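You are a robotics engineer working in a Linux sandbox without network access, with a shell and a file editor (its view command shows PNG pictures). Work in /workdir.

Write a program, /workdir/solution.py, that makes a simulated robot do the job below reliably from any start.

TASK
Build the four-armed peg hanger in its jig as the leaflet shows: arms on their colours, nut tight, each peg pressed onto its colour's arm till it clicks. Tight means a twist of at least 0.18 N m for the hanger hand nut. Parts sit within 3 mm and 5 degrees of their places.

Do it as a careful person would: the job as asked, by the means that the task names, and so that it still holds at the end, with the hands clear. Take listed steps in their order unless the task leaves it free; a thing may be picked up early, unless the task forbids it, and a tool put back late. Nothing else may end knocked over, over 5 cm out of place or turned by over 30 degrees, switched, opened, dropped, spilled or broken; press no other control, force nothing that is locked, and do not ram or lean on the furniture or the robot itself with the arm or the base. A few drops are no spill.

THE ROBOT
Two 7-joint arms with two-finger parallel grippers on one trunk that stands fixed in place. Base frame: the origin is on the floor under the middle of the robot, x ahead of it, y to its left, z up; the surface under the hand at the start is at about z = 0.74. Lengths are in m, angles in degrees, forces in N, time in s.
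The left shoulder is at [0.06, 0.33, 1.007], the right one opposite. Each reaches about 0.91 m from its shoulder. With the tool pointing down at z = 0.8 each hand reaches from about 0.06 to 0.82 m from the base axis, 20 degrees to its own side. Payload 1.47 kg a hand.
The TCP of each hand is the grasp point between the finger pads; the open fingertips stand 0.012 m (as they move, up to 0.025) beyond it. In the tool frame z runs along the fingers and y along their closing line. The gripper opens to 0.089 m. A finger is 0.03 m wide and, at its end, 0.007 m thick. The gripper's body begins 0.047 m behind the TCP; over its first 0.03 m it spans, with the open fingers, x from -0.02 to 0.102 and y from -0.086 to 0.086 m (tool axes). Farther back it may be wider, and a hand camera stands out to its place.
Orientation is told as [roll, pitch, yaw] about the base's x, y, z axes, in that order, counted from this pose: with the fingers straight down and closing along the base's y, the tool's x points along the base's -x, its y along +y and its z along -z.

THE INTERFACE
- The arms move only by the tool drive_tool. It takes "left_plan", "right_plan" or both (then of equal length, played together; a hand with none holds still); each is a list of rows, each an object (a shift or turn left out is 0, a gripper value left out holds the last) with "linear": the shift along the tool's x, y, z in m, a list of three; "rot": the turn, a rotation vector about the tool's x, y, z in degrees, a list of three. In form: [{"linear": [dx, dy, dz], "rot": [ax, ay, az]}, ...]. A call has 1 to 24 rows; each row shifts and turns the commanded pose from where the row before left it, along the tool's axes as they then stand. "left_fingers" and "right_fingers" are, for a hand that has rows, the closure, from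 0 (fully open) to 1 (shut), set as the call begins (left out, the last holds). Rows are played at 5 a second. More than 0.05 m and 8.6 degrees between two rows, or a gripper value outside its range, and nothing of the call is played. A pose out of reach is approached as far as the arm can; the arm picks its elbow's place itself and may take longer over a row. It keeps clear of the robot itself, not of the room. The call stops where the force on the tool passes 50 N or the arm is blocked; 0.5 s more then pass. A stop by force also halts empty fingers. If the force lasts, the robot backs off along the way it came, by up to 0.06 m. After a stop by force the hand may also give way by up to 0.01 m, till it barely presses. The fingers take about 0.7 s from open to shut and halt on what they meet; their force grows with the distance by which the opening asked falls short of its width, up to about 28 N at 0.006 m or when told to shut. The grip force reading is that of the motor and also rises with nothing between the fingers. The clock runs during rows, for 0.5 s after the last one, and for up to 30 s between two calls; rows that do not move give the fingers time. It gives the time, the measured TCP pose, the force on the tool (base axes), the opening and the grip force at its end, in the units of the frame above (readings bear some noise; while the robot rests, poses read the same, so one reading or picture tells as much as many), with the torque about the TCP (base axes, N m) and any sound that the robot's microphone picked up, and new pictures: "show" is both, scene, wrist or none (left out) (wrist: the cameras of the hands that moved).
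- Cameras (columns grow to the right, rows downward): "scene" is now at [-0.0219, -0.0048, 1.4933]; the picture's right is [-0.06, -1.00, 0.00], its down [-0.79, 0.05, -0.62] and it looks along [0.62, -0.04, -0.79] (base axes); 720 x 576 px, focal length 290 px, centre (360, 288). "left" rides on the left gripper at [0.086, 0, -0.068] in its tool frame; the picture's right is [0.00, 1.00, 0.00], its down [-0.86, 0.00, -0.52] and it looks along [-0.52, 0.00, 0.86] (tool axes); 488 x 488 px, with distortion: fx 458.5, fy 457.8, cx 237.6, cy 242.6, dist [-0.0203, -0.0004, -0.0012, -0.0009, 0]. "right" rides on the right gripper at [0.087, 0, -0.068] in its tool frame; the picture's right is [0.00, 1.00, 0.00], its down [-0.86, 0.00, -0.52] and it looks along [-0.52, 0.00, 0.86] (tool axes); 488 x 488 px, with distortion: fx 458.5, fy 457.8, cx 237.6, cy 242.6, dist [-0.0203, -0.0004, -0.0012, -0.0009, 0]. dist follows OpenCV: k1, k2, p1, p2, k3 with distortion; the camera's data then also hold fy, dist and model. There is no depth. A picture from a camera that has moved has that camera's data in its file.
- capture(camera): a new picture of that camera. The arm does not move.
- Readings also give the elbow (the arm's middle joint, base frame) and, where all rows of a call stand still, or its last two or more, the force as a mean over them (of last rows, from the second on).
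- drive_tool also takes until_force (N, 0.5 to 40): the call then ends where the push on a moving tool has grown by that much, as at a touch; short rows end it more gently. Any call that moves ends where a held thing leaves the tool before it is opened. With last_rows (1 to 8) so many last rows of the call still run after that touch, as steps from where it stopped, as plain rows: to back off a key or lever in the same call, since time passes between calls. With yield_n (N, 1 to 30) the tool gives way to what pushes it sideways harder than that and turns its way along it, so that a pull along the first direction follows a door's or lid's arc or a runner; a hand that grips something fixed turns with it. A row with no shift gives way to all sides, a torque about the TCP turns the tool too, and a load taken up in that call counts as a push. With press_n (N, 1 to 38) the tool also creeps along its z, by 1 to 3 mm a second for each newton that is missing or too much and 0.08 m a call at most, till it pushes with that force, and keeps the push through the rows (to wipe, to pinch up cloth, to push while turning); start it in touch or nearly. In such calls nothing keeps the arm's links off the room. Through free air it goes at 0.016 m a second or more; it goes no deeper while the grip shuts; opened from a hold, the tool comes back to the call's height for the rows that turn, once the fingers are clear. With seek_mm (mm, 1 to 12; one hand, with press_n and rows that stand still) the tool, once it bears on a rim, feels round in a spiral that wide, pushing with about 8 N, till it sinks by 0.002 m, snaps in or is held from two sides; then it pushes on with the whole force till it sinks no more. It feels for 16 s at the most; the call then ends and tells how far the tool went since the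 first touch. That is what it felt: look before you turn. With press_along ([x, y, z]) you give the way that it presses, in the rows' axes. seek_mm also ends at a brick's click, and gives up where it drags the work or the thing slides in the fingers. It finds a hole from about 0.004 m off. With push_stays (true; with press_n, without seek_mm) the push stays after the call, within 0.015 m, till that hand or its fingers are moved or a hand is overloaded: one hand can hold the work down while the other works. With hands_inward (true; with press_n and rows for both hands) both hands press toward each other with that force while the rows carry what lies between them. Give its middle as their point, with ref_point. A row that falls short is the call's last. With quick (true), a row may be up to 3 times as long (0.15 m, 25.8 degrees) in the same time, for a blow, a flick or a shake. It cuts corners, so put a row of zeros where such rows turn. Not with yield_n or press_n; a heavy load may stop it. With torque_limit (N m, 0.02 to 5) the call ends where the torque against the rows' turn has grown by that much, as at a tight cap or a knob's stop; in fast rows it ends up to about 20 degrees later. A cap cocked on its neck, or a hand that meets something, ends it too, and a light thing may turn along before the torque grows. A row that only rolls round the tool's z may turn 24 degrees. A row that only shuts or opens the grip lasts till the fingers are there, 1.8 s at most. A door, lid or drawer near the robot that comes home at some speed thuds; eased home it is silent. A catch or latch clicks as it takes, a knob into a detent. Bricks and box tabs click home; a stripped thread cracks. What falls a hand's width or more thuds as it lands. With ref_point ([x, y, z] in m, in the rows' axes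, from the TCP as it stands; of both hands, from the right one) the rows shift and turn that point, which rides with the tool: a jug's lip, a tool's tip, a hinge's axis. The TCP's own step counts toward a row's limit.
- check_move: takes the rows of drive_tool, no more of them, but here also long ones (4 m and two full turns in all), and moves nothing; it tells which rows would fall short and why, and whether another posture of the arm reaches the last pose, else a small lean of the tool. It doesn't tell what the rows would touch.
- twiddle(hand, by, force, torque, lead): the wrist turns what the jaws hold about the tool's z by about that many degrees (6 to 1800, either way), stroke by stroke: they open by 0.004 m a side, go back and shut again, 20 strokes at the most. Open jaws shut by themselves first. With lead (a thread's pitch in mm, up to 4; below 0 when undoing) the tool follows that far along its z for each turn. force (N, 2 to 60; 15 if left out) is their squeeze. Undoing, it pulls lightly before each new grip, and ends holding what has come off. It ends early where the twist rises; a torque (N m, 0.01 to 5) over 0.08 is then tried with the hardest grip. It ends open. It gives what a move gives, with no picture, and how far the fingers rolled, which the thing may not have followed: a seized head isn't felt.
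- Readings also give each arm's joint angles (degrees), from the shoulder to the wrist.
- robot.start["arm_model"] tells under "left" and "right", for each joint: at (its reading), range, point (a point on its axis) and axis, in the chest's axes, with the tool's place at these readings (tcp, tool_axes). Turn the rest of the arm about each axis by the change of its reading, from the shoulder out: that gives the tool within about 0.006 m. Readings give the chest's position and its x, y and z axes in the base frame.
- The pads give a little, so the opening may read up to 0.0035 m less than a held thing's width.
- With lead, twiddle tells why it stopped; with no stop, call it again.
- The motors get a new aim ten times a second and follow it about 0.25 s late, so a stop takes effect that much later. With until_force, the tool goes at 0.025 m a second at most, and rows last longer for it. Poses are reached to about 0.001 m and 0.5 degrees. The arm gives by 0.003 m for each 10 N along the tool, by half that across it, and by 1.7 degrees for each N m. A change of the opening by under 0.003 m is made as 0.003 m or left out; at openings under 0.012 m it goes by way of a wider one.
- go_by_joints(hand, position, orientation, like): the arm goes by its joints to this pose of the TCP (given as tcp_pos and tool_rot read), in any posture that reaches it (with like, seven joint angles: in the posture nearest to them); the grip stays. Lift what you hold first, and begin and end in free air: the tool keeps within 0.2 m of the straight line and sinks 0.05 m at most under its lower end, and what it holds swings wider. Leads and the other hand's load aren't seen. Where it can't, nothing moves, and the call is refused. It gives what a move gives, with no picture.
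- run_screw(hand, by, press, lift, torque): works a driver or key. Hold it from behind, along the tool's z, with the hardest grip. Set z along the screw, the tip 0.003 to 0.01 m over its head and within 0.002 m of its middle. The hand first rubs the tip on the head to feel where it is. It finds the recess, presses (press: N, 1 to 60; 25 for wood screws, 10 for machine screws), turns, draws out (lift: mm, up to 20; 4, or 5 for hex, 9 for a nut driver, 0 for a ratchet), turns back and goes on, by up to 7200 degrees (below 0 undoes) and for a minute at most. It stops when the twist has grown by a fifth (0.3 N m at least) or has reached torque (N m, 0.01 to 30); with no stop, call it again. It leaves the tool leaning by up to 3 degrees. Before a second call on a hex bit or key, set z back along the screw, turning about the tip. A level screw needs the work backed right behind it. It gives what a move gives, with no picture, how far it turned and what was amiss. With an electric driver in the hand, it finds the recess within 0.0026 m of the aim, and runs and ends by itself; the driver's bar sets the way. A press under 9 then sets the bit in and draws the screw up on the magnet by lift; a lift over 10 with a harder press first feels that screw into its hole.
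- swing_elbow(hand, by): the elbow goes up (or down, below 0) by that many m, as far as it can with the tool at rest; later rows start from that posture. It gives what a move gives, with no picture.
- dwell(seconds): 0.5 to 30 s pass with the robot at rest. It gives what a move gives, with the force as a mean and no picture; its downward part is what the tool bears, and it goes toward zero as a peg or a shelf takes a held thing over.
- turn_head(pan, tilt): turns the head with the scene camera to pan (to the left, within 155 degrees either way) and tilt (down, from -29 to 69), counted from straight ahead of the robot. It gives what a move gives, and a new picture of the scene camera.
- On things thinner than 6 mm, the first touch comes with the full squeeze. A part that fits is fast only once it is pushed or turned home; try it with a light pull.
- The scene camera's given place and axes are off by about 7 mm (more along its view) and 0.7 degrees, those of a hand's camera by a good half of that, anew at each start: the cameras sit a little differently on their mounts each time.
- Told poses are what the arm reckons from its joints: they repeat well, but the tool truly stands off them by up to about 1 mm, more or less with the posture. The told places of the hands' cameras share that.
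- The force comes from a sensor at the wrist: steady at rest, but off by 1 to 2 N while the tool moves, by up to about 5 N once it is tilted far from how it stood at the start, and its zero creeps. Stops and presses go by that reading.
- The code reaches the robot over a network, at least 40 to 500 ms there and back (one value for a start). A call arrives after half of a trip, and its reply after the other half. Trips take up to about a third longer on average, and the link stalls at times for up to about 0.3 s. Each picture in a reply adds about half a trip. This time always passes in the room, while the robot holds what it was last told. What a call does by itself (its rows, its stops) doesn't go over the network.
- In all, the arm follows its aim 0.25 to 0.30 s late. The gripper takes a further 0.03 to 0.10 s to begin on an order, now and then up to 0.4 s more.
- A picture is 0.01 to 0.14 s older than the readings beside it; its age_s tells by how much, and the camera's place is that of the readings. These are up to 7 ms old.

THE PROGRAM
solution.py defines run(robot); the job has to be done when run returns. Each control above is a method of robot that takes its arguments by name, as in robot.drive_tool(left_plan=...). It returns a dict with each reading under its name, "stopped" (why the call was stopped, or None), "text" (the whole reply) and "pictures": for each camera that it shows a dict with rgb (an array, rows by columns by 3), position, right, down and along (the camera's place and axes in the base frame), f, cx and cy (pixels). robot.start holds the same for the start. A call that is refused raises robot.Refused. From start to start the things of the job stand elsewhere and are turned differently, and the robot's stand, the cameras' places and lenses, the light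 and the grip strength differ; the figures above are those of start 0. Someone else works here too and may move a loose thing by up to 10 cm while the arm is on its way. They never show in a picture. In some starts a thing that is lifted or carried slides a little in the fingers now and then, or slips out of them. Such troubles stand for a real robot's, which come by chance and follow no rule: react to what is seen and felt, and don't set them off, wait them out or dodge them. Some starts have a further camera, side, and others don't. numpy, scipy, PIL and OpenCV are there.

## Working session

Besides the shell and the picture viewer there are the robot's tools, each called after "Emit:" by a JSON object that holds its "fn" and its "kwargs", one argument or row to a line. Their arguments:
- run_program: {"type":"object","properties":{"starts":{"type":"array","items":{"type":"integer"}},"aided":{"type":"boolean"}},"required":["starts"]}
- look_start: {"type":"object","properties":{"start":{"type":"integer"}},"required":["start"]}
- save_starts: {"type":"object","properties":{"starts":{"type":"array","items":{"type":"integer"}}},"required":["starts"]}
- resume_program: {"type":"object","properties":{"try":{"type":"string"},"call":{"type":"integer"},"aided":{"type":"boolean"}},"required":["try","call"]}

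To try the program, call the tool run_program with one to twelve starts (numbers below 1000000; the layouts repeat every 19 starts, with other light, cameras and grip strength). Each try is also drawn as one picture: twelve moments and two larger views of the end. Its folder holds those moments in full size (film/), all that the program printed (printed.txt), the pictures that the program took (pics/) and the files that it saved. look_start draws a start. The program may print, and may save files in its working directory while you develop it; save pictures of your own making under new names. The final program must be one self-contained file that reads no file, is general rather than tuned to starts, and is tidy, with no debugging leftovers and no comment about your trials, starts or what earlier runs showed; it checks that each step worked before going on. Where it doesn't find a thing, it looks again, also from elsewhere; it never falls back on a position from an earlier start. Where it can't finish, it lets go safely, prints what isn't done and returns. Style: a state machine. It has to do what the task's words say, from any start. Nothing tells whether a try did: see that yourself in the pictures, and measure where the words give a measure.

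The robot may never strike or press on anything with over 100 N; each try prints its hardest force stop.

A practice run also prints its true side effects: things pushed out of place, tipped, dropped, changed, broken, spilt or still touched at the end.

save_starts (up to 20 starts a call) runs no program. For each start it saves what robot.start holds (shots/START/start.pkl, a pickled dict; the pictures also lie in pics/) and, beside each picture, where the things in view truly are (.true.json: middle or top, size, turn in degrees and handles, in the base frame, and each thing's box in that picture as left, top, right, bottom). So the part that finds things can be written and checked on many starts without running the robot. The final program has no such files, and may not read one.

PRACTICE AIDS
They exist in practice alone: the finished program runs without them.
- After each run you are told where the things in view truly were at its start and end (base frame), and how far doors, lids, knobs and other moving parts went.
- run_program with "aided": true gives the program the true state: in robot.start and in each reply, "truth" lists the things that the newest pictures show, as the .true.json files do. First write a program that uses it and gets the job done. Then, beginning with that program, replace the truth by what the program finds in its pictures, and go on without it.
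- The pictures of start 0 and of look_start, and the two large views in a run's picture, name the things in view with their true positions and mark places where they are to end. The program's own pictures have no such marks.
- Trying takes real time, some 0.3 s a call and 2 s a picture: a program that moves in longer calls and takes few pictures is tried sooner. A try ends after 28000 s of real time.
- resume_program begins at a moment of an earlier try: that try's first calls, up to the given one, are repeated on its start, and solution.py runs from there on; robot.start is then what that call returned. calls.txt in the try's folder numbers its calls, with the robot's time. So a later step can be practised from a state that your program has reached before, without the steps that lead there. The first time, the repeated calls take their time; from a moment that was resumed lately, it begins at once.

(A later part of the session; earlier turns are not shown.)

```bash
cd /workdir && cat src/g_job.py
```

```text
# ---------------------------------------------------------------- the job

OVERVIEW = [(0.08, 0.03), (0.08, 0.27), (-0.12, 0.31)]      # spots to look at, on a hand's own side
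OUTSKIRTS = [(-0.16, 0.0), (0.22, 0.1), (0.2, 0.42), (-0.05, 0.48)]
NEAR, FAR = 0.19, 0.44      # distances to look from
PROBES = np.array([(0, 0), (0, 0), (1.5, 0), (-1.5, 0), (0, 0), (0, 1.3), (0, -1.3), (2.8, 0), (-2.8, 0)]) * MM    # aims after misses
NUT_TORQUE, NUT_PITCH = 0.27, 1.5
ASIDE = 24 * MM
STRAIGHT = 2 * MM       # how far an arm's outer stud may lie off its line
EMPTY = 6 * MM      # shut fingers hold nothing under this opening
ATTEMPTS = 20


class Job:
    """The state machine. Each state is a method that returns the next state, or None at the end."""

    def __init__(self, robot):
        self.hands = [Hand(robot, name) for name in ('right', 'left')]
        self.world = World()
        self.calibrated = False
        self.part = None        # the part being worked on
        self.places = None      # the poses in which it may sit, on its landmark
        self.seat = None        # the one chosen
        self.hand = None        # the hand and the grasp for it
        self.grasp = None
        self.way = None         # along which it is to be pushed
        self.holding = False
        self.unloaded = None    # the force reading before the part touched its seat
        self.trouble = None
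        self.attempts = Counter()
        self.hindrances = Counter()     # how often the fingers met something on their way to a part
        self.misses = Counter()         # how often a part did not go onto its seat
        self.corrections = Counter()    # how often an arm was taken to be straightened

    @property
    def seats(self):
        return self.world.landmark(self.part).pose @ self.places

    @property
    def held(self):
        """The pose of the part in the hand."""
        return self.hand.pose @ inverse(self.grasp.pose)

    def run(self):
        state = self.find_jig
        while state:
            try:
                state = state()
            except TROUBLES as trouble:
                print(f'{self.part or "jig"}: {trouble}')
                self.trouble = trouble
                self.attempts[self.part] += 1
                state = self.recover if self.attempts[self.part] < ATTEMPTS else self.give_up

    # ------------------------------------------------------------ moving and looking

    def travel(self, hand, goal, opening=None, relief=None):
        """Take a hand to a pose in free air, with the other one out of the way."""
        for other in self.hands:
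            if other is not hand and not other.parked:
                self.park(other, relief=relief)
        self.go(hand, goal, opening, relief)

    def go(self, hand, goal, opening=None, relief=None):
        carrying = self.holding and hand is self.hand
        load = apply(inverse(self.grasp.pose), self.part.shape.cloud) if carrying else None
        relief = relief or self.world.relief()
        hand.parked = False
        if hand.winding > (STUCK if carrying else WOUND):
            high = parking(hand, 0.28)
            hand.drive(route(hand, frame(high[:3, 3], hand.aimed[:3, :3]), hand.opening, relief, load))
            if gap(hand.pose, high)[0] < 60 * MM:
                hand.unwind(high)
        narrower = opening is not None and opening < hand.opening
        way = route(hand, goal, opening if narrower else hand.opening, relief, load)
        for stretch in np.array_split(way, len(way) // 16 + 1):
            hand.move(stretch, rest=1, opening=opening if narrower else None)
            hand.lift_elbow()
        if opening is not None and opening > hand.opening + 2 * MM:
            hand.grip(opening)

    def park(self, hand, aside=0.42, relief=None):
        self.go(hand, parking(hand, aside), relief=relief)
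        hand.parked = True

    def views(self, hand, points, distance, count):
        """Pictures of points from several sides."""
        pictures = []
        for pose in viewpoints(hand, np.reshape(points, (-1, 3)), distance, count, self.world.undercut(self.part)):
            self.travel(hand, pose, None if self.holding else FULL_OPENING)
            pictures.append(hand.look())
        return pictures

    def overview(self, hand):
        return [picture for x, y in OVERVIEW for picture in self.views(hand, (x, hand.side * y, BOARD_Z), FAR, 2)]

    def close_views(self, points, count=3):
        middle = points.mean(0)
        some = points[np.linspace(0, len(points) - 1, 12).astype(int)]
        return self.views(self.nearest_hand(middle), some - some.mean(0) + middle, NEAR, count)

    def nearest_hand(self, point):
        return min(self.hands, key=lambda hand: np.linalg.norm(apply(hand.jig, point[None])[0] - hand.shoulder)
                   + 0.06 * hand.parked)

    def inspect(self, part, points):
        """Look closely at what seems to be a part. Tells whether it is one; if so, its pose is taken."""
        pictures = self.close_views(points)
        clumps_seen = self.world.traces(part, pictures, points.mean(0)) if pictures else []
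        part.inspected = any(self.world.identify(part, clump, pictures) for clump in clumps_seen[:2])
        return part.inspected

    # ------------------------------------------------------------ states: getting to know the place

    def find_jig(self):
        """Find the hub from high up."""
        anything = Relief([box((-400, 600), (-700, 700), (0, 70))])
        hand, other = self.hands
        hand.jig = other.jig = shift(0.55, 0, HUB_ABOVE_FLOOR)
        self.park(other, 0.34, anything)
        for y, x in itertools.product((-0.04, 0.08, -0.2), (-0.14, -0.24, -0.05)):
            self.go(hand, shift(x, y, 0.26) @ DOWN, relief=anything)
            found = find_hub(hand.look(), 0)
            if found:
                hub = hand.jig @ found[1]
                hand.jig = other.jig = shift(*hub[:2, 3], HUB_ABOVE_FLOOR) @ turn('z', heading(hub))
                return self.survey
        raise Trouble('the hub is not to be seen')

    def survey(self):
        """Calibrate each hand on the jig, and look over the table with it."""
        world, overview = self.world, []
        for hand in self.hands:
            close = self.views(hand, (0, 0, 0), NEAR, 4)
            self.feel_level(hand)
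            far = self.overview(hand)
            hand.learn_mount(close + far)
            hand.white_gain = white_gain(close)
            for picture in close + far:
                picture.develop()
            if not calibrate(hand, close + far):
                raise Trouble(f'the {hand.name} camera does not agree with the jig')
            overview += far
        self.calibrated = True
        leaflet = find_leaflet(overview)
        world.leaflet = world.leaflet if leaflet is None else leaflet
        world.take_stock(overview)
        return self.next_step

    def feel_level(self, hand):
        """Touch a post's top with the fingertips, which fixes the jig's height."""
        opening = 6 * MM
        post = turn('z', hand.side * 135) @ shift(0.15, 0, fingertip(opening)) @ DOWN
        self.travel(hand, raised(post, 25 * MM), opening)
        hand.look()
        for depth, back in ((45 * MM, 4 * MM), (33 * MM, 25 * MM)):
            if not hand.touch(raised(hand.aimed, -depth), 2):
                raise Trouble('the post is not there')
            hand.jig = raised(hand.jig, hand.pose[2, 3] - fingertip(hand.opening))
            hand.move([raised(post, back)])

    def take_stock(self):
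        """Look over the whole table again, as things may have been moved."""
        self.world.take_stock([picture for hand in self.hands for picture in self.overview(hand)])
        return self.next_step

    # ------------------------------------------------------------ states: choosing and finding a part

    def next_step(self):
        """Choose the next part and its seats, in the leaflet's order."""
        world = self.world
        loose = world.loose()
        if not loose:
            return self.realign
        first = loose[0]
        alike = [part for part in loose if part.shape is first.shape and (part.shape is ARM or part.colour == first.colour)]
        missing = [part for part in alike if part.pose is None]
        if missing:
            self.part = missing[0]
            return self.search
        if first.shape is ARM:
            self.part = self.choose_arm(alike)
            seats = arm_seat(self.part.colour)[None]
        elif first.shape is PEG:
            self.part, seats = self.choose_peg(alike)
        else:
            self.part = first
            height = ARM_TOP if first is world.plate else PLATE_TOP
            seats = np.array([shift(z=height) @ turn('z', yaw) for yaw in range(0, 360, 30)])
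        self.places = inverse(world.landmark(self.part).pose) @ seats
        if first is world.plate:
            return self.check_arms
        return self.plan if self.part.inspected else self.examine

    def choose_arm(self, arms):
        """The arm that lies nearest to the seats of the others, so that none of them comes to lie over it."""
        def clearance(arm):
            lines = [apply(arm_seat(other.colour), ARM.cloud[::9]) for other in arms if other is not arm]
            return min((np.linalg.norm(line[:, :2] - arm.pose[:2, 3], axis=1).min() for line in lines), default=0)
        return min(arms, key=lambda arm: clearance(arm) + (lean(arm.pose) > 60 and clearance(arm) > ARM.size))

    def choose_peg(self, pegs):
        """The peg for the next free stud, out of the easiest way to share the studs among the pegs.

        The studs are taken from the hub outward, unless the hand has to lean far over the inner ones to reach the last.
        """
        arm = self.world.arms[pegs[0].colour]
        seats = [np.array([arm.pose @ shift(x * MM, 0, ARM_TOP) @ turn('z', yaw) for yaw in (0, 180)]) for x in STUDS]
        steep = np.array([grasp.pose for grasp in GRASPS[PEG] if lean(grasp.pose) > 155])
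        if min(hand.strain(seats[-1][:, None] @ steep).min() for hand in self.hands) > 1:
            seats.reverse()
        seats = [seat for seat in seats if all(gap(seat[0], peg.pose)[0] > 15 * MM for peg in self.world.pegs_on(arm))]
        costs = []
        for peg in pegs:
            relief = self.world.relief(peg)
            options = pick_options(self.hands, peg, relief)
            costs.append([getattr(direct_option(peg, options, seat, relief), 'cost', 30 if options else 60) for seat in seats])
        order = min(itertools.permutations(range(len(pegs))),
                    key=lambda order: sum(costs[peg][stud] * 0.99 ** stud for stud, peg in enumerate(order)))
        return pegs[order[0]], seats[0]

    def examine(self):
        """Measure the part from close by."""
        part = self.part
        if self.inspect(part, apply(part.pose, part.shape.cloud)):
            return self.plan
        raise Lost('it is not where it was')

    def search(self):
        """Look for a part: around where it was last, then all over the table."""
        part, world, pictures, tried = self.part, self.world, [], []
        spots = [(x, hand.side * y) for spots in (OVERVIEW, OUTSKIRTS) for hand in self.hands for x, y in spots]
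        spots.sort(key=lambda spot: np.linalg.norm(spot - part.last_seen[:2]))
        for spot in [part.last_seen[:2]] + spots:
            target = np.r_[spot, BOARD_Z]
            pictures += self.views(self.nearest_hand(target), target, FAR, 3)
            world.read_rack(pictures)
            if part.pose is not None:
                return self.next_step
            for clump in world.traces(part, pictures)[:3] + world.traces(part, pictures[-3:])[:1]:
                if all(np.linalg.norm(clump.mean(0) - place) > 20 * MM for place in tried):
                    tried.append(clump.mean(0))
                    if self.inspect(part, clump):
                        return self.next_step
        self.attempts[part] += ATTEMPTS // 2
        raise Trouble('it is not to be found')

    # ------------------------------------------------------------ states: moving a part

    def plan(self):
        """Choose the hand and the grasp: straight to the seat if possible, else by way of the board."""
        part, relief = self.part, self.world.relief(self.part)
        options, undercut = pick_options(self.hands, part, relief), self.world.undercut(part)
        if undercut.covers(part.pose, part.shape.cloud):
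            options = [option for option in options[:40]
                       if way_out(option.hand, raised(part.pose @ option.grasp.pose, FIRST_LIFT), option.grasp, part, undercut)]
        hindered = self.hindrances[part] > 1
        cramped = not options or self.attempts[part] < ATTEMPTS // 2 and (options[0].cost > DARING or hindered)
        if cramped and all(gap(part.pose, pin)[0] > 3 * MM for pin in RACK):
            shove = best_shove(self.hands, part, undercut, 0 if hindered else choice(options))
            if shove:
                self.hand, self.grasp, self.way = shove
                return self.shove
        best = direct_option(part, options, self.seats, relief)
        if options and (best is None or best.cost > options[0].cost + 12):
            stops = stopovers(self.hands, part, self.seats, relief)
            ways = [option._replace(cost=option.cost + 6 + best_stopover(option.hand, option.grasp, *stops, relief)[0])
                    for option in options[:60]]
            best = min(ways + [best] * bool(best), key=lambda option: option.cost)
        if best is None or best.cost == np.inf:
            raise Lost('no grasp reaches it')
        _, self.hand, self.grasp = best
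        return self.pick

    def shove(self):
        """Push the part a little way over the table, toward where it can be gripped."""
        part, hand = self.part, self.hand
        self.sight_part()
        self.reach()
        start = hand.pose
        hand.touch(frame(self.way + PUSH_GAP * unit(self.way)) @ hand.aimed, 4, 2 * MM)
        part.pose, part.inspected = frame((hand.pose - start)[:3, 3]) @ part.pose, False
        hand.move([backed(hand.aimed, self.grasp.approach)], rest=1)
        self.hindrances[part] = 0
        return self.once_more()

    def once_more(self):
        self.attempts[self.part] += 1
        return self.examine if self.attempts[self.part] < ATTEMPTS else self.give_up

    def pick(self):
        """Grip the part and lift it."""
        part, hand, grasp = self.part, self.hand, self.grasp
        if not self.sight_part():
            raise Lost('it is not where it was')
        self.reach()
        self.close()
        error = step_between(part.pose @ grasp.pose, hand.pose) * (1, 0, 1, 0, 1, 0)
        grasp = grasp._replace(pose=grasp.pose @ nudge(error))
        self.grasp = rolled(grasp, hand.opening) if grasp.askew else grasp
        self.holding = True
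        part.forget()
        way = way_out(hand, raised(hand.aimed, FIRST_LIFT), self.grasp, part, self.world.undercut(part))
        if not way or hand.touch(raised(hand.aimed, FIRST_LIFT), 12, 5 * MM):
            self.hindrances[part] += 1
            self.let_go()
            raise Lost('it is caught')
        for pose in way:
            hand.move([pose], row_shift=SECOND_LIFT, rest=1)
        self.check_hold(hand.look())
        return self.deliver

    def sight_part(self):
        """Go to just above the part and measure its place from there. Tells whether it was seen."""
        part, hand, grasp = self.part, self.hand, self.grasp
        self.travel(hand, backed(part.pose @ grasp.pose, grasp.approach), grasp.opening)
        fit = self.world.measure(part, part.pose, part.doubt, [hand.look()])
        if fit.support < 0.5 or fit.count < 20 or gap(fit.pose, part.pose)[0] > 5 * MM:
            return False
        part.pose = fit.pose
        return True

    def reach(self):
        """Go the last stretch to the part."""
        hand, goal = self.hand, self.part.pose @ self.grasp.pose
        hand.move([backed(goal, 22 * MM)], rest=1)
        hand.settle(backed(goal, 22 * MM), 0.6 * MM)
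        if not hand.touch(goal, 5):
            hand.settle(goal, 0.5 * MM)
        elif gap(hand.pose, goal)[0] > (2.5 + 1.5 * min(2, self.hindrances[self.part])) * MM:
            self.hindrances[self.part] += 1
            hand.move([backed(goal, self.grasp.approach)])
            raise Lost('the fingers met something on the way to it')

    def close(self):
        """Shut the fingers, and see by their opening that they hold the part."""
        hand, grasp = self.hand, self.grasp
        hand.grip(0)
        if not (8 * MM if grasp.askew else grasp.width - 3.5 * MM) < hand.opening < grasp.width + 2.5 * MM:
            self.part.failed_grasps.append(grasp)
            hand.grip(grasp.opening)
            raise Lost('the fingers did not close on it')

    def check_hold(self, picture):
        """See how the part sits between the fingers. Tells how far it has moved there."""
        part, hand = self.part, self.hand
        if hand.opening < EMPTY:
            raise Dropped('the fingers are empty')
        guess, roll = picture.tool @ inverse(self.grasp.pose), 10 if self.grasp.askew else 0.4
        pads = picture.tool @ shift(z=fingertip(hand.opening) - 8 * MM)
        sideways = 1.5 + 4 * abs(picture.tool[2, 0]) if part.shape is PEG else 4
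        steady = self.world.measure(part, guess, spread((0.3, 1, 0.3), (roll, 0.4, 0.5)), [picture], axes=pads)
        slid = self.world.measure(part, guess, spread((sideways, 1, 5), (roll, 8, 0.5)), [picture], axes=pads,
                                  reaches=(24, 14, 8, 4, 2))
        unsure = part.shape is PEG and gap(guess, slid.pose)[0] < 2.2 * MM
        fit = slid if slid.support > steady.support + 0.12 and not unsure else steady
        if fit.support < 0.45:
            return 0.0
        self.grasp = self.grasp._replace(pose=inverse(fit.pose) @ picture.tool)
        return gap(guess, fit.pose)[0]

    def deliver(self):
        """Carry the part to just over its seat, if the grasp allows, and see part and seat in one picture.

        A peg is held a little aside for that, as it does not stand out against its arm.
        """
        part, hand, world = self.part, self.hand, self.world
        for _ in range(4):
            cost, seat = best_seat(hand, part, self.grasp, self.seats, world.relief())
            if cost == np.inf:
                break
            overs = [seat @ shift(0, side * ASIDE * (part.shape is PEG), part.shape.entry + 8 * MM) @ self.grasp.pose
                     for side in (1, -1)]
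            self.travel(hand, max(overs, key=lambda pose: hand.posture(pose).spare))
            picture = hand.look()
            if self.check_hold(picture) < 1.5 * MM:
                self.seat = self.sight_seat(seat, picture)
                return self.insert
        return self.set_down

    def sight_seat(self, seat, picture):
        """A seat where a picture shows it, going by the thing that the held part is to be put on."""
        part, world = self.part, self.world
        mark, held = world.landmark(part), picture.tool @ inverse(self.grasp.pose)
        place, blinds = inverse(mark.pose) @ seat, [(part.colour, apply(held, block)) for block in part.shape.blocks]
        if part.shape is PEG:
            if not world.follow(mark, [picture], blinds) and not self.misses[part]:
                raise self.miss('its arm is not where it was')
            return mark.pose @ place
        fit = world.measure(mark, mark.pose, spread((2, 2, 0.1), (0.1, 0.1, 2)), [picture], blinds, reaches=(10, 5, 2))
        return fit.pose @ place if fit.support > 0.7 and fit.count > 25 else seat

    def set_down(self):
        """Lay the part on a free spot of the board, to take it anew."""
        self.lay_aside()
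        return self.once_more()

    def lay_aside(self):
        part, hand, relief = self.part, self.hand, self.world.relief()
        cost, pose = best_stopover(hand, self.grasp, *stopovers(self.hands, part, self.seats, relief), relief)
        if cost == np.inf:
            raise Trouble('there is no place to lay it down')
        self.travel(hand, raised(pose, 20 * MM) @ self.grasp.pose)
        self.check_hold(hand.look())
        hand.move([raised(pose, 8 * MM) @ self.grasp.pose])
        if hand.touch(raised(hand.aimed, -15 * MM), 2, 2 * MM) and lean(pose) > 10:
            hand.move([raised(hand.aimed, 2 * MM)])
        self.leave()
        start, opening = hand.aimed, hand.opening
        for step in range(1, SLIP_STEPS + 1):
            hand.drive([slipped(start, step)], rest=1, opening=opening + step * SLIP_OPENING)
        self.draw_back()

    def leave(self):
        """Note that the held part stays where it is."""
        part = self.part
        part.pose, part.doubt, part.inspected = self.held, spread(1.5, 3), False
        self.holding = False

    def let_go(self):
        self.leave()
        self.open_up(RELEASE_OPENING)

    def open_up(self, extra):
        self.hand.grip(self.hand.opening + extra)
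        self.draw_back()

    def draw_back(self):
        hand = self.hand
        hand.move([backed(hand.aimed, 14 * MM)], row_shift=7 * MM)
        hand.move([backed(hand.aimed, APPROACH - 14 * MM)], rest=1)

    # ------------------------------------------------------------ states: fitting a part

    def height(self):
        """How far the held part is over its seat."""
        return self.held[2, 3] - self.seat[2, 3]

    def miss(self, what):
        self.misses[self.part] += 1
        return Trouble(what)

    def insert(self):
        """Lower the part onto its pins, bolt or stud."""
        part, hand = self.part, self.hand
        probe = shift(*PROBES[self.misses[part] % len(PROBES)], part.shape.entry + 2 * MM)
        over = self.seat @ probe @ self.grasp.pose
        hand.move([over], rest=1)
        hand.settle(over, 0.3 * MM)
        hand.clicked, self.unloaded = False, hand.force
        hand.touch(raised(hand.aimed, -part.shape.entry - 8 * MM), 4, 2.5 * MM)
        if part.shape is PEG:
            return self.press_home
        if part.shape is NUT:
            return self.tighten
        if self.height() > 2 * MM:
            raise self.miss('it does not go down')
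        self.let_go()
        return self.verify

    def press_home(self):
        """Press the peg until it clicks. One that does not click but holds against a light pull is looked at."""
        part, hand = self.part, self.hand
        if self.height() > 1.5 * MM:
            hand.press(self.held, self.height() + 3 * MM, 18 if self.misses[part] < 4 else 30, self.unloaded)
        if hand.clicked:
            self.holding, part.pose, part.seat = False, self.seat, self.seat
            if np.linalg.norm(self.seat[:2, 3]) > ARM_RADIUS + np.mean(STUDS[1:]) * MM:
                return self.straighten
            self.open_up(RELEASE_OPENING)
            return self.next_step
        if hand.touch(raised(hand.aimed, 12 * MM), 8):
            self.let_go()
            return self.verify
        raise self.miss('it does not click')

    def straighten(self):
        """Lead an arm by its outer peg to both ends of the play that the hub has in the jig, and back to the middle.

        An arm that is askew on the hub slips into line at one of the ends.
        """
        hand, start = self.hand, self.hand.pose
        x, y = (turn('z', -SEATS[self.part.colour]) @ self.held)[:2, 3]
        for angle in (HUB_PLAY, -HUB_PLAY, 0):
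            goal = turn('z', angle - np.degrees(np.arctan2(y, x))) @ start
            if not hand.touch(goal, 5, 1.5 * MM):
                hand.settle(goal)
        self.open_up(SPARE_OPENING)
        return self.next_step

    def tighten(self):
        """Run the nut down until it takes the torque."""
        part, hand = self.part, self.hand
        hand.drive([raised(hand.aimed, -2.5 * MM)])
        self.holding, part.pose, part.doubt = False, self.seat, spread(1.5, 3)
        for _ in range(4):
            hand.call('twiddle', hand=hand.name, by=1800, force=15, torque=NUT_TORQUE, lead=NUT_PITCH)
            tight = 'rose to the torque' in hand.reply['text']
            if tight:
                break
        hand.move([backed(hand.aimed)], rest=1)
        if not tight:
            raise Lost('it does not get tight')
        return self.verify

    def verify(self):
        """See that the part sits as it should."""
        if not self.sits(self.part, self.seat, [self.hand.look()]):
            raise Lost('it does not sit right')
        return self.next_step

    def check_arms(self):
        """See that all arms are still on their seats, before the plate covers them."""
        pictures = self.views(self.nearest_hand(np.zeros(3)), (0, 0, 0), FAR, 2)
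        for arm in self.world.arms.values():
            if not self.sits(arm, arm.seat, pictures):
                self.part = arm
                arm.forget()
                raise Lost('it is off its seat')
        return self.examine

    def sits(self, part, seat, pictures):
        """Whether the pictures, or else closer ones, show a part on a seat. If so, that is noted."""
        for closer in (False, True):
            pictures = self.close_views(apply(seat, part.shape.cloud)) if closer else pictures
            fit = self.world.measure(part, seat, spread((2, 2, 0.5), (0.3, 0.3, 3)), pictures)
            distance, angle = gap(seat, fit.pose)
            if fit.support > 0.7 and fit.count > 25 and distance < 2.5 * MM and (angle < 1.5 or part.shape is not ARM):
                part.seat, part.pose = seat, level(fit.pose, seat[2, 3])
                return True
        return False

    def realign(self):
        """Measure anew where the jig stands and how the arms lie on it, as both give to a push."""
        world = self.world
        pictures = self.views(self.hand if self.holding else self.nearest_hand(np.zeros(3)), (0, 0, 0), FAR, 3)
        fit = world.measure(world.posts, np.eye(4), spread((20, 20, 0.3), (0.1, 0.1, 3)), pictures,
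                            reaches=(40, 40, 24, 24, 14, 8, 4, 2))
        if fit.support > 0.5 and fit.count > 120:
            for hand in self.hands:
                hand.jig = hand.jig @ level(fit.pose, 0)
            for picture in pictures:
                picture.develop()
        for arm in world.arms.values():
            if arm.seat is not None:
                world.follow(arm, pictures)
        if self.holding:
            return self.deliver
        return self.next_step if world.loose() else self.review

    def review(self):
        """See that the arms lie on their lines; if they do not, take the worst one by an outer peg."""
        askew = [arm for arm in self.world.arms.values() if off_line(arm) > STRAIGHT and self.corrections[arm] < 3]
        if not askew:
            return self.withdraw
        arm = max(askew, key=off_line)
        self.corrections[arm] += 1
        for peg in self.world.pegs_on(arm)[:0:-1]:
            for option in pick_options(self.hands, peg, self.world.relief(peg)):
                if is_square(option.grasp) and option.cost < DARING:
                    self.part, self.hand, self.grasp = peg, option.hand, option.grasp
                    self.travel(self.hand, backed(peg.pose @ self.grasp.pose), self.grasp.opening)
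                    self.reach()
                    self.close()
                    return self.straighten
        return self.review

    # ------------------------------------------------------------ states: trouble, and the end

    def recover(self):
        """Back away, drop what is no longer known, and go on from there."""
        part, trouble, self.trouble = self.part, self.trouble, None
        if self.holding and (isinstance(trouble, Dropped) or self.hand.opening < EMPTY):
            self.holding = False
            part.last_seen = self.held[:3, 3]
        elif isinstance(trouble, Lost) and part.seat is None:
            if not part.inspected:
                part.forget()
            part.inspected = False
        for hand in self.hands:
            if not self.holding and hand.reading('grip_force') > 10:
                hand.grip(hand.opening + RELEASE_OPENING)
            if hand.pose[2, 3] < 0.12:
                hand.drive([raised(hand.aimed, 25 * MM) if self.holding else backed(hand.aimed, 30 * MM)], row_shift=10 * MM)
        if not self.calibrated:
            return self.find_jig
        if isinstance(trouble, Blocked):
            return self.realign
        if self.holding:
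            return {1: self.realign, 4: self.set_down}.get(self.misses[part], self.deliver)
        return self.take_stock if self.attempts[part] % 4 == 0 else self.next_step

    def give_up(self):
        """Put down what is held: on a free spot, or else on whatever is under it."""
        for put_down in (self.lay_aside, self.lower):
            try:
                if self.holding:
                    put_down()
            except TROUBLES as trouble:
                print(f'{self.part}: {trouble}')
        return self.withdraw

    def lower(self):
        self.hand.touch(raised(self.hand.aimed, TABLE_Z - self.hand.aimed[2, 3]), 3, 10 * MM)
        self.let_go()

    def withdraw(self):
        """Take the hands clear and tell what is not done."""
        for hand in self.hands:
            try:
                if not hand.parked:
                    self.park(hand)
            except TROUBLES as trouble:
                print(trouble)
        undone = [str(part) for part in self.world.loose()]
        print('Not fitted: ' + ', '.join(undone) if undone else 'The hanger is built.')
        return None


def run(robot):
    Job(robot).run()
```

```bash
cd /workdir && cat src/c_robot.py src/e_world.py
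```

```text
# ---------------------------------------------------------------- the robot

FULL_OPENING = 89 * MM
UPPER_ARM, FOREARM, FOREARM_KINK, WRIST_OFFSET, TOOL_LENGTH = 0.2977, 0.3512, np.radians(12.75), 0.076, 0.247
ROW_SHIFT, ROW_TURN, CALL_ROWS = 0.045, 8.2, 24
PRESS_STEP, PRESS_STEPS, PRESS_FORCE = 4 * MM, 16, 44
PUSH_GIVE, SIDE_GIVE = 0.45 * MM, 0.2 * MM      # by how much the arm gives for each newton
WOUND, STUCK = 70, 140      # the winding from which an arm is unwound when it is empty, and even when it is not
OWN_SIDE = (-0.21, 0.5)     # how far a hand may go to its side of the jig's middle: clear of the other, over the table

# spare reach (m), the wrist's bend and the last joint's turn (degrees), and the elbow's height over the shoulder
Posture = namedtuple('Posture', 'spare bend twist elbow')


class Trouble(Exception):
    """A step did not go as it should."""


class Lost(Trouble):
    """The part is not as it was thought to be."""


class Blocked(Trouble):
    """A hand was held up on its way, and may have moved something."""


class Dropped(Trouble):
    """The held part is no longer in the hand."""


TROUBLES = (Trouble, ValueError, IndexError, cv2.error)     # a fit to a poor picture may break down, too


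def fingertip(opening):
    """How far the fingertips stand beyond the TCP."""
    return np.sqrt(0.055 ** 2 - (opening / 2 - 0.009) ** 2) - 0.030


def finger_pieces(opening):
    inner, tip = opening / 2 / MM, fingertip(opening) / MM
    return [np.concatenate([box((-half, half), (side * inner, side * (inner + thick)), [tip - up]) for half, up in outline])
            for side in (1, -1) for thick, outline in ((7, [(16, 0), (16, 14)]), (13, [(11, 7.5), (16, 13), (16, 40)]))]


def knuckle_pieces(opening):
    inner, tip = opening / 2 / MM, fingertip(opening) / MM
    wide = 57 + 0.7 * inner
    return [np.concatenate([box((-half, half), [side * y], [z]) for y, z in outline])
            for side in (1, -1) for half, outline in (
                (15, [(inner, tip - 40), (inner + 13, tip - 40), (inner + 31, tip - 57), (inner + 5, tip - 70)]),
                (9, [(inner + 29, tip - 54), (wide, -39), (wide, -48), (52, -70), (20, -55)]))]


BODY = [np.concatenate([box((-24, 24), (-52, 52), [-46]), box((-38, 38), (-46, 46), [-150])]),
        box((-57, -30), (-17, 17), (-120, -78)), box((66, 104), (-20, 20), (-98, -47)),
        box((24, 66), (-8, 8), (-125, -47)), lathe([(54, -150), (54, -290)], sides=12)]


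class Hand:
    """One arm: where its tool is, what it can reach, and its moves, all in the jig's frame."""

    def __init__(self, robot, name):
        self.robot, self.name = robot, name
        self.side = 1 if name == 'left' else -1
        self.reply = robot.start
        self.shoulder = np.add(robot.start['chest position'], robot.start['arm_model'][name]['point'][0])
        self.jig = np.eye(4)            # the jig in the base frame, as this arm reckons it
        self.mount = np.eye(4)          # the true camera in the told camera's frame
        self.told_mount = np.eye(4)     # the told camera in the tool's frame
        self.offset = np.zeros(6)       # tool as told by the camera's data, less tool as told by the readings
        self.white_gain = np.ones(3)
        self.aim = self.told()
        self.clicked = False
        self.parked = False
        self.learn_mount([Picture(robot.start['pictures'][name], self)])

    def learn_mount(self, pictures):
        mounts = np.array([inverse(picture.told_tool) @ picture.told for picture in pictures])
        self.told_mount = frame(mounts[:, :3, 3].mean(0), Rotation.from_matrix(mounts[:, :3, :3]).mean().as_matrix())

    def reading(self, name):
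        return self.reply[f'{self.name}_{name}']

    def told(self):
        rotation = Rotation.from_euler('xyz', self.reading('tool_rot'), degrees=True).as_matrix()
        return frame(self.reading('tcp_pos'), rotation) @ DOWN

    def corrected(self, pose, sign):
        rotation = Rotation.from_rotvec(sign * self.offset[3:]).as_matrix() @ pose[:3, :3]
        return frame(pose[:3, 3] + sign * self.offset[:3], rotation)

    @property
    def pose(self):
        return inverse(self.jig) @ self.corrected(self.told(), 1)

    @property
    def aimed(self):
        return inverse(self.jig) @ self.corrected(self.aim, 1)

    @property
    def opening(self):
        return self.reading('grip_width')

    @property
    def force(self):
        return self.reading('force') @ self.jig[:3, :3]

    @property
    def camera(self):
        """The true camera in the tool's frame."""
        return self.told_mount @ self.mount

    def posture(self, poses):
        """How the arm stands at poses, with its elbow up."""
        poses = self.jig @ poses
        x, z = poses[..., :3, 0], poses[..., :3, 2]
        flange = poses[..., :3, 3] - TOOL_LENGTH * z - self.shoulder
        forearm = unit(flange * (1, 1, 0))
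        for _ in range(5):
            outward = unit(forearm - dot(forearm, z)[..., None] * z)
            wrist = flange - WRIST_OFFSET * outward
            span = np.linalg.norm(wrist, axis=-1)
            fold = np.arccos(np.clip((span ** 2 + FOREARM ** 2 - UPPER_ARM ** 2) / (2 * span * FOREARM), -1, 1))
            rise = (np.arcsin(wrist[..., 2] / span) - fold - FOREARM_KINK)[..., None]
            forearm = np.cos(rise) * unit(wrist * (1, 1, 0)) + np.sin(rise) * (0, 0, 1)
        bend = np.degrees(np.arccos(np.clip(dot(forearm, z), -1, 1)))
        twist = np.degrees(np.arctan2(dot(np.cross(outward, x), z), dot(outward, x)))
        elbow = wrist[..., 2] - FOREARM * np.sin(rise[..., 0] + FOREARM_KINK)
        return Posture(np.minimum(UPPER_ARM + FOREARM - span, span - 0.2), bend, twist, elbow)

    def strain(self, poses):
        """0 for an easy pose, growing toward the arm's limits, infinite beyond them."""
        spare, bend, twist, _ = self.posture(poses)
        tool, flange = self.side * poses[..., 1, 3], self.side * (poses[..., 1, 3] - TOOL_LENGTH * poses[..., 1, 2])
        inmost, outmost = np.minimum(tool, flange), np.maximum(tool, flange)
        nearness = [1 - spare / 0.04, 2 - spare / 0.006, (35 - bend) / 15, (abs(twist) - 140) / 25, 0.7 * inmost / OWN_SIDE[0]]
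        cost = 2 * (np.clip(nearness, 0, None) ** 2).sum(0)
        within = (spare > 0.006) & (bend > 18) & (bend < 150) & (abs(twist) < 165)
        return np.where(within & (inmost > OWN_SIDE[0]) & (outmost < OWN_SIDE[1]), cost, np.inf)

    def call(self, control, **arguments):
        """Make a call that moves this hand, take in its readings and keep track of the commanded pose."""
        try:
            self.reply = getattr(self.robot, control)(**arguments)
        except self.robot.Refused as refusal:
            self.aim = self.told()
            raise Trouble(f'a move was refused: {refusal}')
        heard = ' '.join(line for line in self.reply['text'].splitlines() if line.startswith('heard'))
        self.clicked |= 'snap' in heard or 'click' in heard
        stopped = self.reply['stopped']
        distance, angle = gap(self.aim, self.told())
        if stopped:
            self.aim = self.told()
        elif np.linalg.norm(self.reading('force')) < 3:
            self.aim = self.told() if distance > 6 * MM or angle > 3 or control == 'twiddle' else \
                self.aim @ nudge(0.35 * step_between(self.aim, self.told()))
        if stopped and 'left the tool' in stopped:
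            raise Dropped('it left the fingers')
        return stopped

    def drive(self, poses, row_shift=ROW_SHIFT, rest=0, opening=None, **options):
        """Go through poses in straight steps, then rest for some rows. Tells why it stopped, or None."""
        aims = [self.aim]
        for pose in poses:
            start, goal = aims[-1], self.corrected(self.jig @ pose, -1)
            distance, angle = gap(start, goal)
            count = int(max(distance / row_shift, angle / ROW_TURN)) + 1
            step = step_between(start, goal)
            aims += [start @ nudge(step * (index + 1) / count) for index in range(count)]
        aims += [aims[-1]] * rest
        if opening is not None:
            options[f'{self.name}_fingers'] = float(np.clip(1 - opening / FULL_OPENING, 0, 1))
        for first in range(0, len(aims) - 1, CALL_ROWS):
            part = aims[first:first + CALL_ROWS + 1]
            steps = [step_between(a, b).round(7) for a, b in zip(part, part[1:])]
            rows = [{'linear': step[:3].tolist(), 'rot': np.degrees(step[3:]).tolist()} for step in steps]
            self.aim = part[-1]
            stopped = self.call('drive_tool', **{f'{self.name}_plan': rows}, **options)
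            if stopped:
                return stopped
        return None

    def move(self, poses, **options):
        """Go through poses in free air."""
        stopped = self.drive(poses, **options)
        if stopped or gap(self.pose, poses[-1])[0] > 12 * MM:
            raise Blocked(f'the {self.name} hand did not get where it was sent: {stopped}')

    def touch(self, goal, force, row_shift=4 * MM):
        """Go straight toward a pose until the tool meets a force. Tells whether it did."""
        start = self.aim
        way = unit(self.jig[:3, :3] @ (goal - self.aimed)[:3, 3])
        if not self.drive([goal], row_shift=row_shift, until_force=force):
            return False
        self.aim = frame(way * dot(way, (self.told() - start)[:3, 3])) @ start
        return True

    def press(self, held, depth, first_force, unloaded):
        """Push a thing, whose pose is held, straight down step by step until it clicks; then ease off.

        It gets more than first_force only as it sinks, and goes no further than depth. The arm gives sideways and
        tilts under load, so each step also works off the tilt, the side force, and the drift along the thing's y.
        """
        start, tip, across, sideways = self.pose, held[:3, 3], held[:3, 1], np.zeros(3)
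        for _ in range(PRESS_STEPS):
            moved = self.pose @ inverse(start)
            load, drift = self.force - unloaded, (moved @ held - held)[:3, 3]
            force = np.interp(-drift[2], (0.5 * MM, 2 * MM), (first_force, PRESS_FORCE))
            if self.clicked or load[2] > force or -drift[2] > depth:
                break
            sideways = 0.4 * sideways + (SIDE_GIVE * load - 0.7 * dot(drift, across) * across) * (1, 1, 0)
            down = min(PRESS_STEP, (force - load[2]) * PUSH_GIVE + MM)
            step = nudge(np.r_[sideways - (0, 0, down), -0.8 * Rotation.from_matrix(moved[:3, :3]).as_rotvec()])
            if self.drive([frame(tip) @ step @ frame(-tip) @ self.aimed], rest=2):
                break
            tip = tip + step[:3, 3]
        self.drive([raised(self.pose, 0.5 * MM)], row_shift=8 * MM, rest=2)

    def lift_elbow(self):
        """Bring the elbow back up if it has swung out to the side."""
        sunk = self.shoulder[2] + self.posture(self.pose).elbow - self.reading('elbow')[2]
        if sunk > 0.025 and self.winding < WOUND:
            self.call('swing_elbow', hand=self.name, by=round(float(sunk), 3))

    @property
    def winding(self):
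        """By how many degrees the joints have drifted toward a flipped shoulder or wrist, where they run into their ends."""
        angles = self.reading('joint angles')
        return max(abs(angles[0]) - 25, abs(angles[2]), 180 * (angles[5] < 0))

    def unwind(self, goal):
        """Go by the joints to a pose, in the plain posture. The way there has to be high in free air."""
        self.aim, posture = self.jig @ goal, self.posture(goal)
        x, y, _ = self.aim[:3, 3] - self.shoulder
        like = np.array([-self.side * np.degrees(np.arctan2(y, x)), 0, 0, 110, 0, posture.bend, -self.side * posture.twist])
        orientation = Rotation.from_matrix((self.aim @ DOWN)[:3, :3]).as_euler('xyz', degrees=True)
        self.call('go_by_joints', hand=self.name, position=self.aim[:3, 3].tolist(), orientation=orientation.tolist(),
                  like=like.tolist())

    def grip(self, opening):
        self.drive([], rest=2, opening=opening)

    def settle(self, goal, tolerance=0.4 * MM):
        """Work off what is left of a move's error."""
        for attempt in range(4):
            distance, angle = gap(self.pose, goal)
            if distance < tolerance * (1 + attempt / 3) and angle < 0.3 + 0.05 * attempt:
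                return
            error = step_between(self.pose, goal)
            self.drive([self.aimed @ nudge(0.6 * error) if attempt else goal], rest=1)

    def sweep(self, start, goal):
        """Poses along a straight move whose turn keeps the last joint inside its range."""
        tilt = swing(start[:3, 2], goal[:3, 2])
        tilted = frame(rotation=Rotation.from_rotvec(tilt).as_matrix() @ start[:3, :3])
        short = heading(inverse(tilted) @ goal)
        wanted = self.posture(goal).twist - self.posture(start).twist
        roll = short + 360 * np.round((wanted - short) / 360)
        distance = np.linalg.norm(goal[:3, 3] - start[:3, 3])
        count = int(max(distance / ROW_SHIFT, np.hypot(roll, np.degrees(np.linalg.norm(tilt))) / ROW_TURN)) + 1
        return [frame(start[:3, 3] + share * (goal[:3, 3] - start[:3, 3]),
                      Rotation.from_rotvec(share * tilt).as_matrix() @ start[:3, :3]) @ turn('z', share * roll)
                for share in np.arange(1, count + 1) / count]

    def look(self):
        """A new picture from this hand's camera."""
        picture = Picture(self.robot.capture(camera=self.name)['pictures'][self.name], self)
        tool, told = picture.told @ inverse(self.told_mount), self.told()
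        offset = np.r_[tool[:3, 3] - told[:3, 3], Rotation.from_matrix(tool[:3, :3] @ told[:3, :3].T).as_rotvec()]
        if np.linalg.norm(offset[:3]) < 5 * MM:
            self.offset = offset
        return picture


# ---------------------------------------------------------------- what lies where

FLAT = spread((3, 3, 0.2), (0.3, 0.3, 10))      # the doubt about a part that stands on a known level


class Part:
    """A part of the hanger. pose is None while its place is unknown."""

    def __init__(self, shape, colour):
        self.shape, self.colour = shape, colour
        self.pose = None
        self.doubt = None       # standard deviations of the pose
        self.seat = None        # where it sits in the hanger, once it is there
        self.inspected = False  # whether the pose is good enough to plan a grasp
        self.last_seen = np.zeros(3)
        self.failed_grasps = []

    def __str__(self):
        return f'{self.colour} {self.shape.name}'

    def forget(self):
        if self.pose is not None:
            self.last_seen = self.pose[:3, 3]
        self.pose, self.seat, self.inspected = None, None, False

    def blocks(self):
        return [apply(self.pose, block) for block in self.shape.blocks]


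def off_line(arm):
    """How far a seated arm's outer stud lies to the side of where it should."""
    return abs((inverse(arm.seat) @ arm.pose @ shift(STUDS[-1] * MM))[1, 3])


class World:
    """The jig, the leaflet and the parts, as far as they have been seen."""

    def __init__(self):
        self.arms = {colour: Part(ARM, colour) for colour in SEATS}
        self.hub, self.posts = Part(HUB, 'white'), Part(POSTS, 'wood')
        self.hub.pose = self.posts.pose = np.eye(4)
        self.plate, self.nut = Part(PLATE, 'white'), Part(NUT, 'orange')
        self.pegs = [Part(PEG, colour) for colour in PEG_ORDER for _ in STUDS]
        self.parts = [*self.arms.values(), self.plate, self.nut, *self.pegs]
        self.leaflet = leaflet_points(shift(0.16), -0.45, 0.45)     # as near as it may stand, until it is seen

    def landmark(self, part):
        """What a part is put on, or next to."""
        return self.arms[part.colour] if part.shape is PEG else self.plate if part.shape is NUT else self.hub

    def seen(self, but=None):
        return [part for part in (self.hub, self.posts, *self.parts) if part.pose is not None and part is not but]

    def loose(self):
        return [part for part in self.parts if part.seat is None]

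    def others(self, but=None):
        """Everything that may hide a part, as (colour, piece)."""
        return ([(None, piece) for piece in CENTRE + HUB_PINS]
                + [(colour, apply(turn('z', angle), box((13, 45), (-12, 12), (-6, 0)))) for colour, angle in SEATS.items()]
                + [(part.colour, block) for part in self.seen(but) for block in part.blocks()])

    def relief(self, but=None):
        relief = Relief([BOARD] + CENTRE + HUB_PINS + RACK_PINS)
        for part in self.seen(but):
            relief.add(apply(part.pose, part.shape.skin))
        relief.add(self.leaflet)
        return relief

    def undercut(self, but):
        loose = [block for part in self.seen(but) if part in self.loose() for block in part.blocks()]
        undercut = Undercut([BOARD, STAND] + POST_BLOCKS + RACK_PINS + loose, self.relief(but))
        undercut.add(self.leaflet)
        return undercut

    def measure(self, part, guess, doubt, pictures, blinds=(), **options):
        return measure(part.shape, part.colour, guess, doubt, pictures, self.others(part) + list(blinds), **options)

    def pegs_on(self, arm):
        """The pegs that sit on an arm, from the hub outward."""
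        pegs = [peg for peg in self.pegs if peg.colour == arm.colour and peg.seat is not None]
        return sorted(pegs, key=lambda peg: np.linalg.norm(peg.pose[:2, 3]))

    def follow(self, arm, pictures, blinds=()):
        """Measure how a seated arm has swung on its pins, taking its pegs along. Tells whether it was seen."""
        guess = arm.seat @ nudge(step_between(arm.seat, arm.pose) * (0.6, 1, 0, 0, 0, 1))
        fit = self.measure(arm, guess, spread((2, 2, 0.1), (0.1, 0.1, 4)), pictures, blinds, reaches=(24, 12, 6, 3, 2),
                           axes=guess @ shift(np.mean(HOLES) * MM))
        if fit.support < 0.5 or fit.count < 25:
            return False
        change = level(fit.pose, 0) @ inverse(arm.pose)
        for part in [arm] + self.pegs_on(arm):
            part.pose = change @ part.pose
        return True

    def read_rack(self, pictures):
        """Take missing pegs from the rack's pins that are seen to bear one of their colour."""
        head = box((-3, 3), (-4, 0, 4), (20, 30, 40, 46, 52))
        for pose in RACK:
            if any(np.linalg.norm(part.pose[:3, 3] - pose[:3, 3]) < 15 * MM for part in self.seen()):
                continue
            views = [(picture, picture.project(apply(pose, head))) for picture in pictures]
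            views = [(picture, pixels) for picture, pixels in views if picture.shows(pixels).all()]
            shares = {colour: sorted(picture.at(picture.masks[colour], pixels).mean() for picture, pixels in views)
                      for colour in SEATS}
            colour = max(shares, key=lambda colour: sum(shares[colour]))
            missing = [peg for peg in self.pegs if peg.pose is None and peg.colour == colour]
            if missing and len(views) > 1 and shares[colour][-2] > 0.7:
                missing[0].pose, missing[0].doubt, missing[0].inspected = pose, FLAT, True

    def take_stock(self, pictures):
        """Find the loose parts anew in pictures of the whole table."""
        loose = self.loose()
        for part in loose:
            part.forget()
        self.read_rack(pictures)
        for part in loose:
            for clump in self.traces(part, pictures)[:4] if part.pose is None else ():
                middle = clump.mean(0)
                showing = [picture for picture in pictures if picture.shows(picture.project(middle[None]), 30).all()]
                showing.sort(key=lambda picture: np.linalg.norm(picture.camera[:3, 3] - middle))
                if showing and self.identify(part, clump, showing[:4]):
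                    break

    def traces(self, part, pictures, around=None):
        """Clumps of a part's colour that no known thing explains, anywhere on the table or around a point."""
        if around is None:
            spacing, low, high = 4 * MM, SEARCH_FROM, SEARCH_TO
        else:
            spacing, low, high = 2.5 * MM, around[:2] - part.shape.size - 40 * MM, around[:2] + part.shape.size + 40 * MM
        spots = np.stack(np.meshgrid(*map(np.arange, low, high, (spacing, spacing)), [0.0]), -1).reshape(-1, 3)
        leaflet = Relief([])
        leaflet.add(self.leaflet)
        spots = spots[leaflet.under(spots, 0) < TABLE_Z + 15 * MM]
        ground, top = Relief([BOARD]).under(spots, 0), self.relief(part).under(spots, max(16 * MM, part.shape.size / 2))
        heights = np.arange(spacing / 2, 0.056 if part.shape is PEG else 0.03, spacing)[:, None, None] * (0, 0, 1)
        spots = np.concatenate([spots + ground[:, None] * (0, 0, 1), (spots + top[:, None] * (0, 0, 1))[top > -40 * MM]])
        points = (spots + heights).reshape(-1, 3).astype(np.float32)
        others = self.others(part)
        views = [(picture, *unexplained(picture, part.colour, others)) for picture in pictures]
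        votes = carve(points, views)
        found = clumps(points, np.where(votes >= min(2, len(pictures)), votes, 0), spacing)
        return [clump for clump in found if 0.3 < np.ptp(clump, axis=0).max() / (2 * part.shape.size) < 1.7]

    def identify(self, part, clump, pictures):
        """Take a clump for a part if the part's outline fits it."""
        fit = recognise(part.shape, part.colour, clump, pictures, self.others(part))
        if fit.support < 0.6 or fit.count < 40 or apply(fit.pose, part.shape.cloud)[:, 2].min() < TABLE_Z - 6 * MM:
            return False
        if part.shape is NUT and lean(fit.pose) > 90:
            fit = fit._replace(pose=fit.pose @ shift(z=2 * NUT.middle[2]) @ turn('x', 180))
        part.pose, part.doubt = fit.pose, spread(1, 2)
        ground = BOARD_Z if fit.pose[2, 3] > (BOARD_Z + TABLE_Z) / 2 else TABLE_Z
        if lean(fit.pose) < 7 and abs(fit.pose[2, 3] - ground) < 2.5 * MM:
            flat = self.measure(part, level(fit.pose, ground), FLAT, pictures)
            if flat.support > fit.support - 0.1:
                part.pose, part.doubt = flat.pose, FLAT
        return True
```

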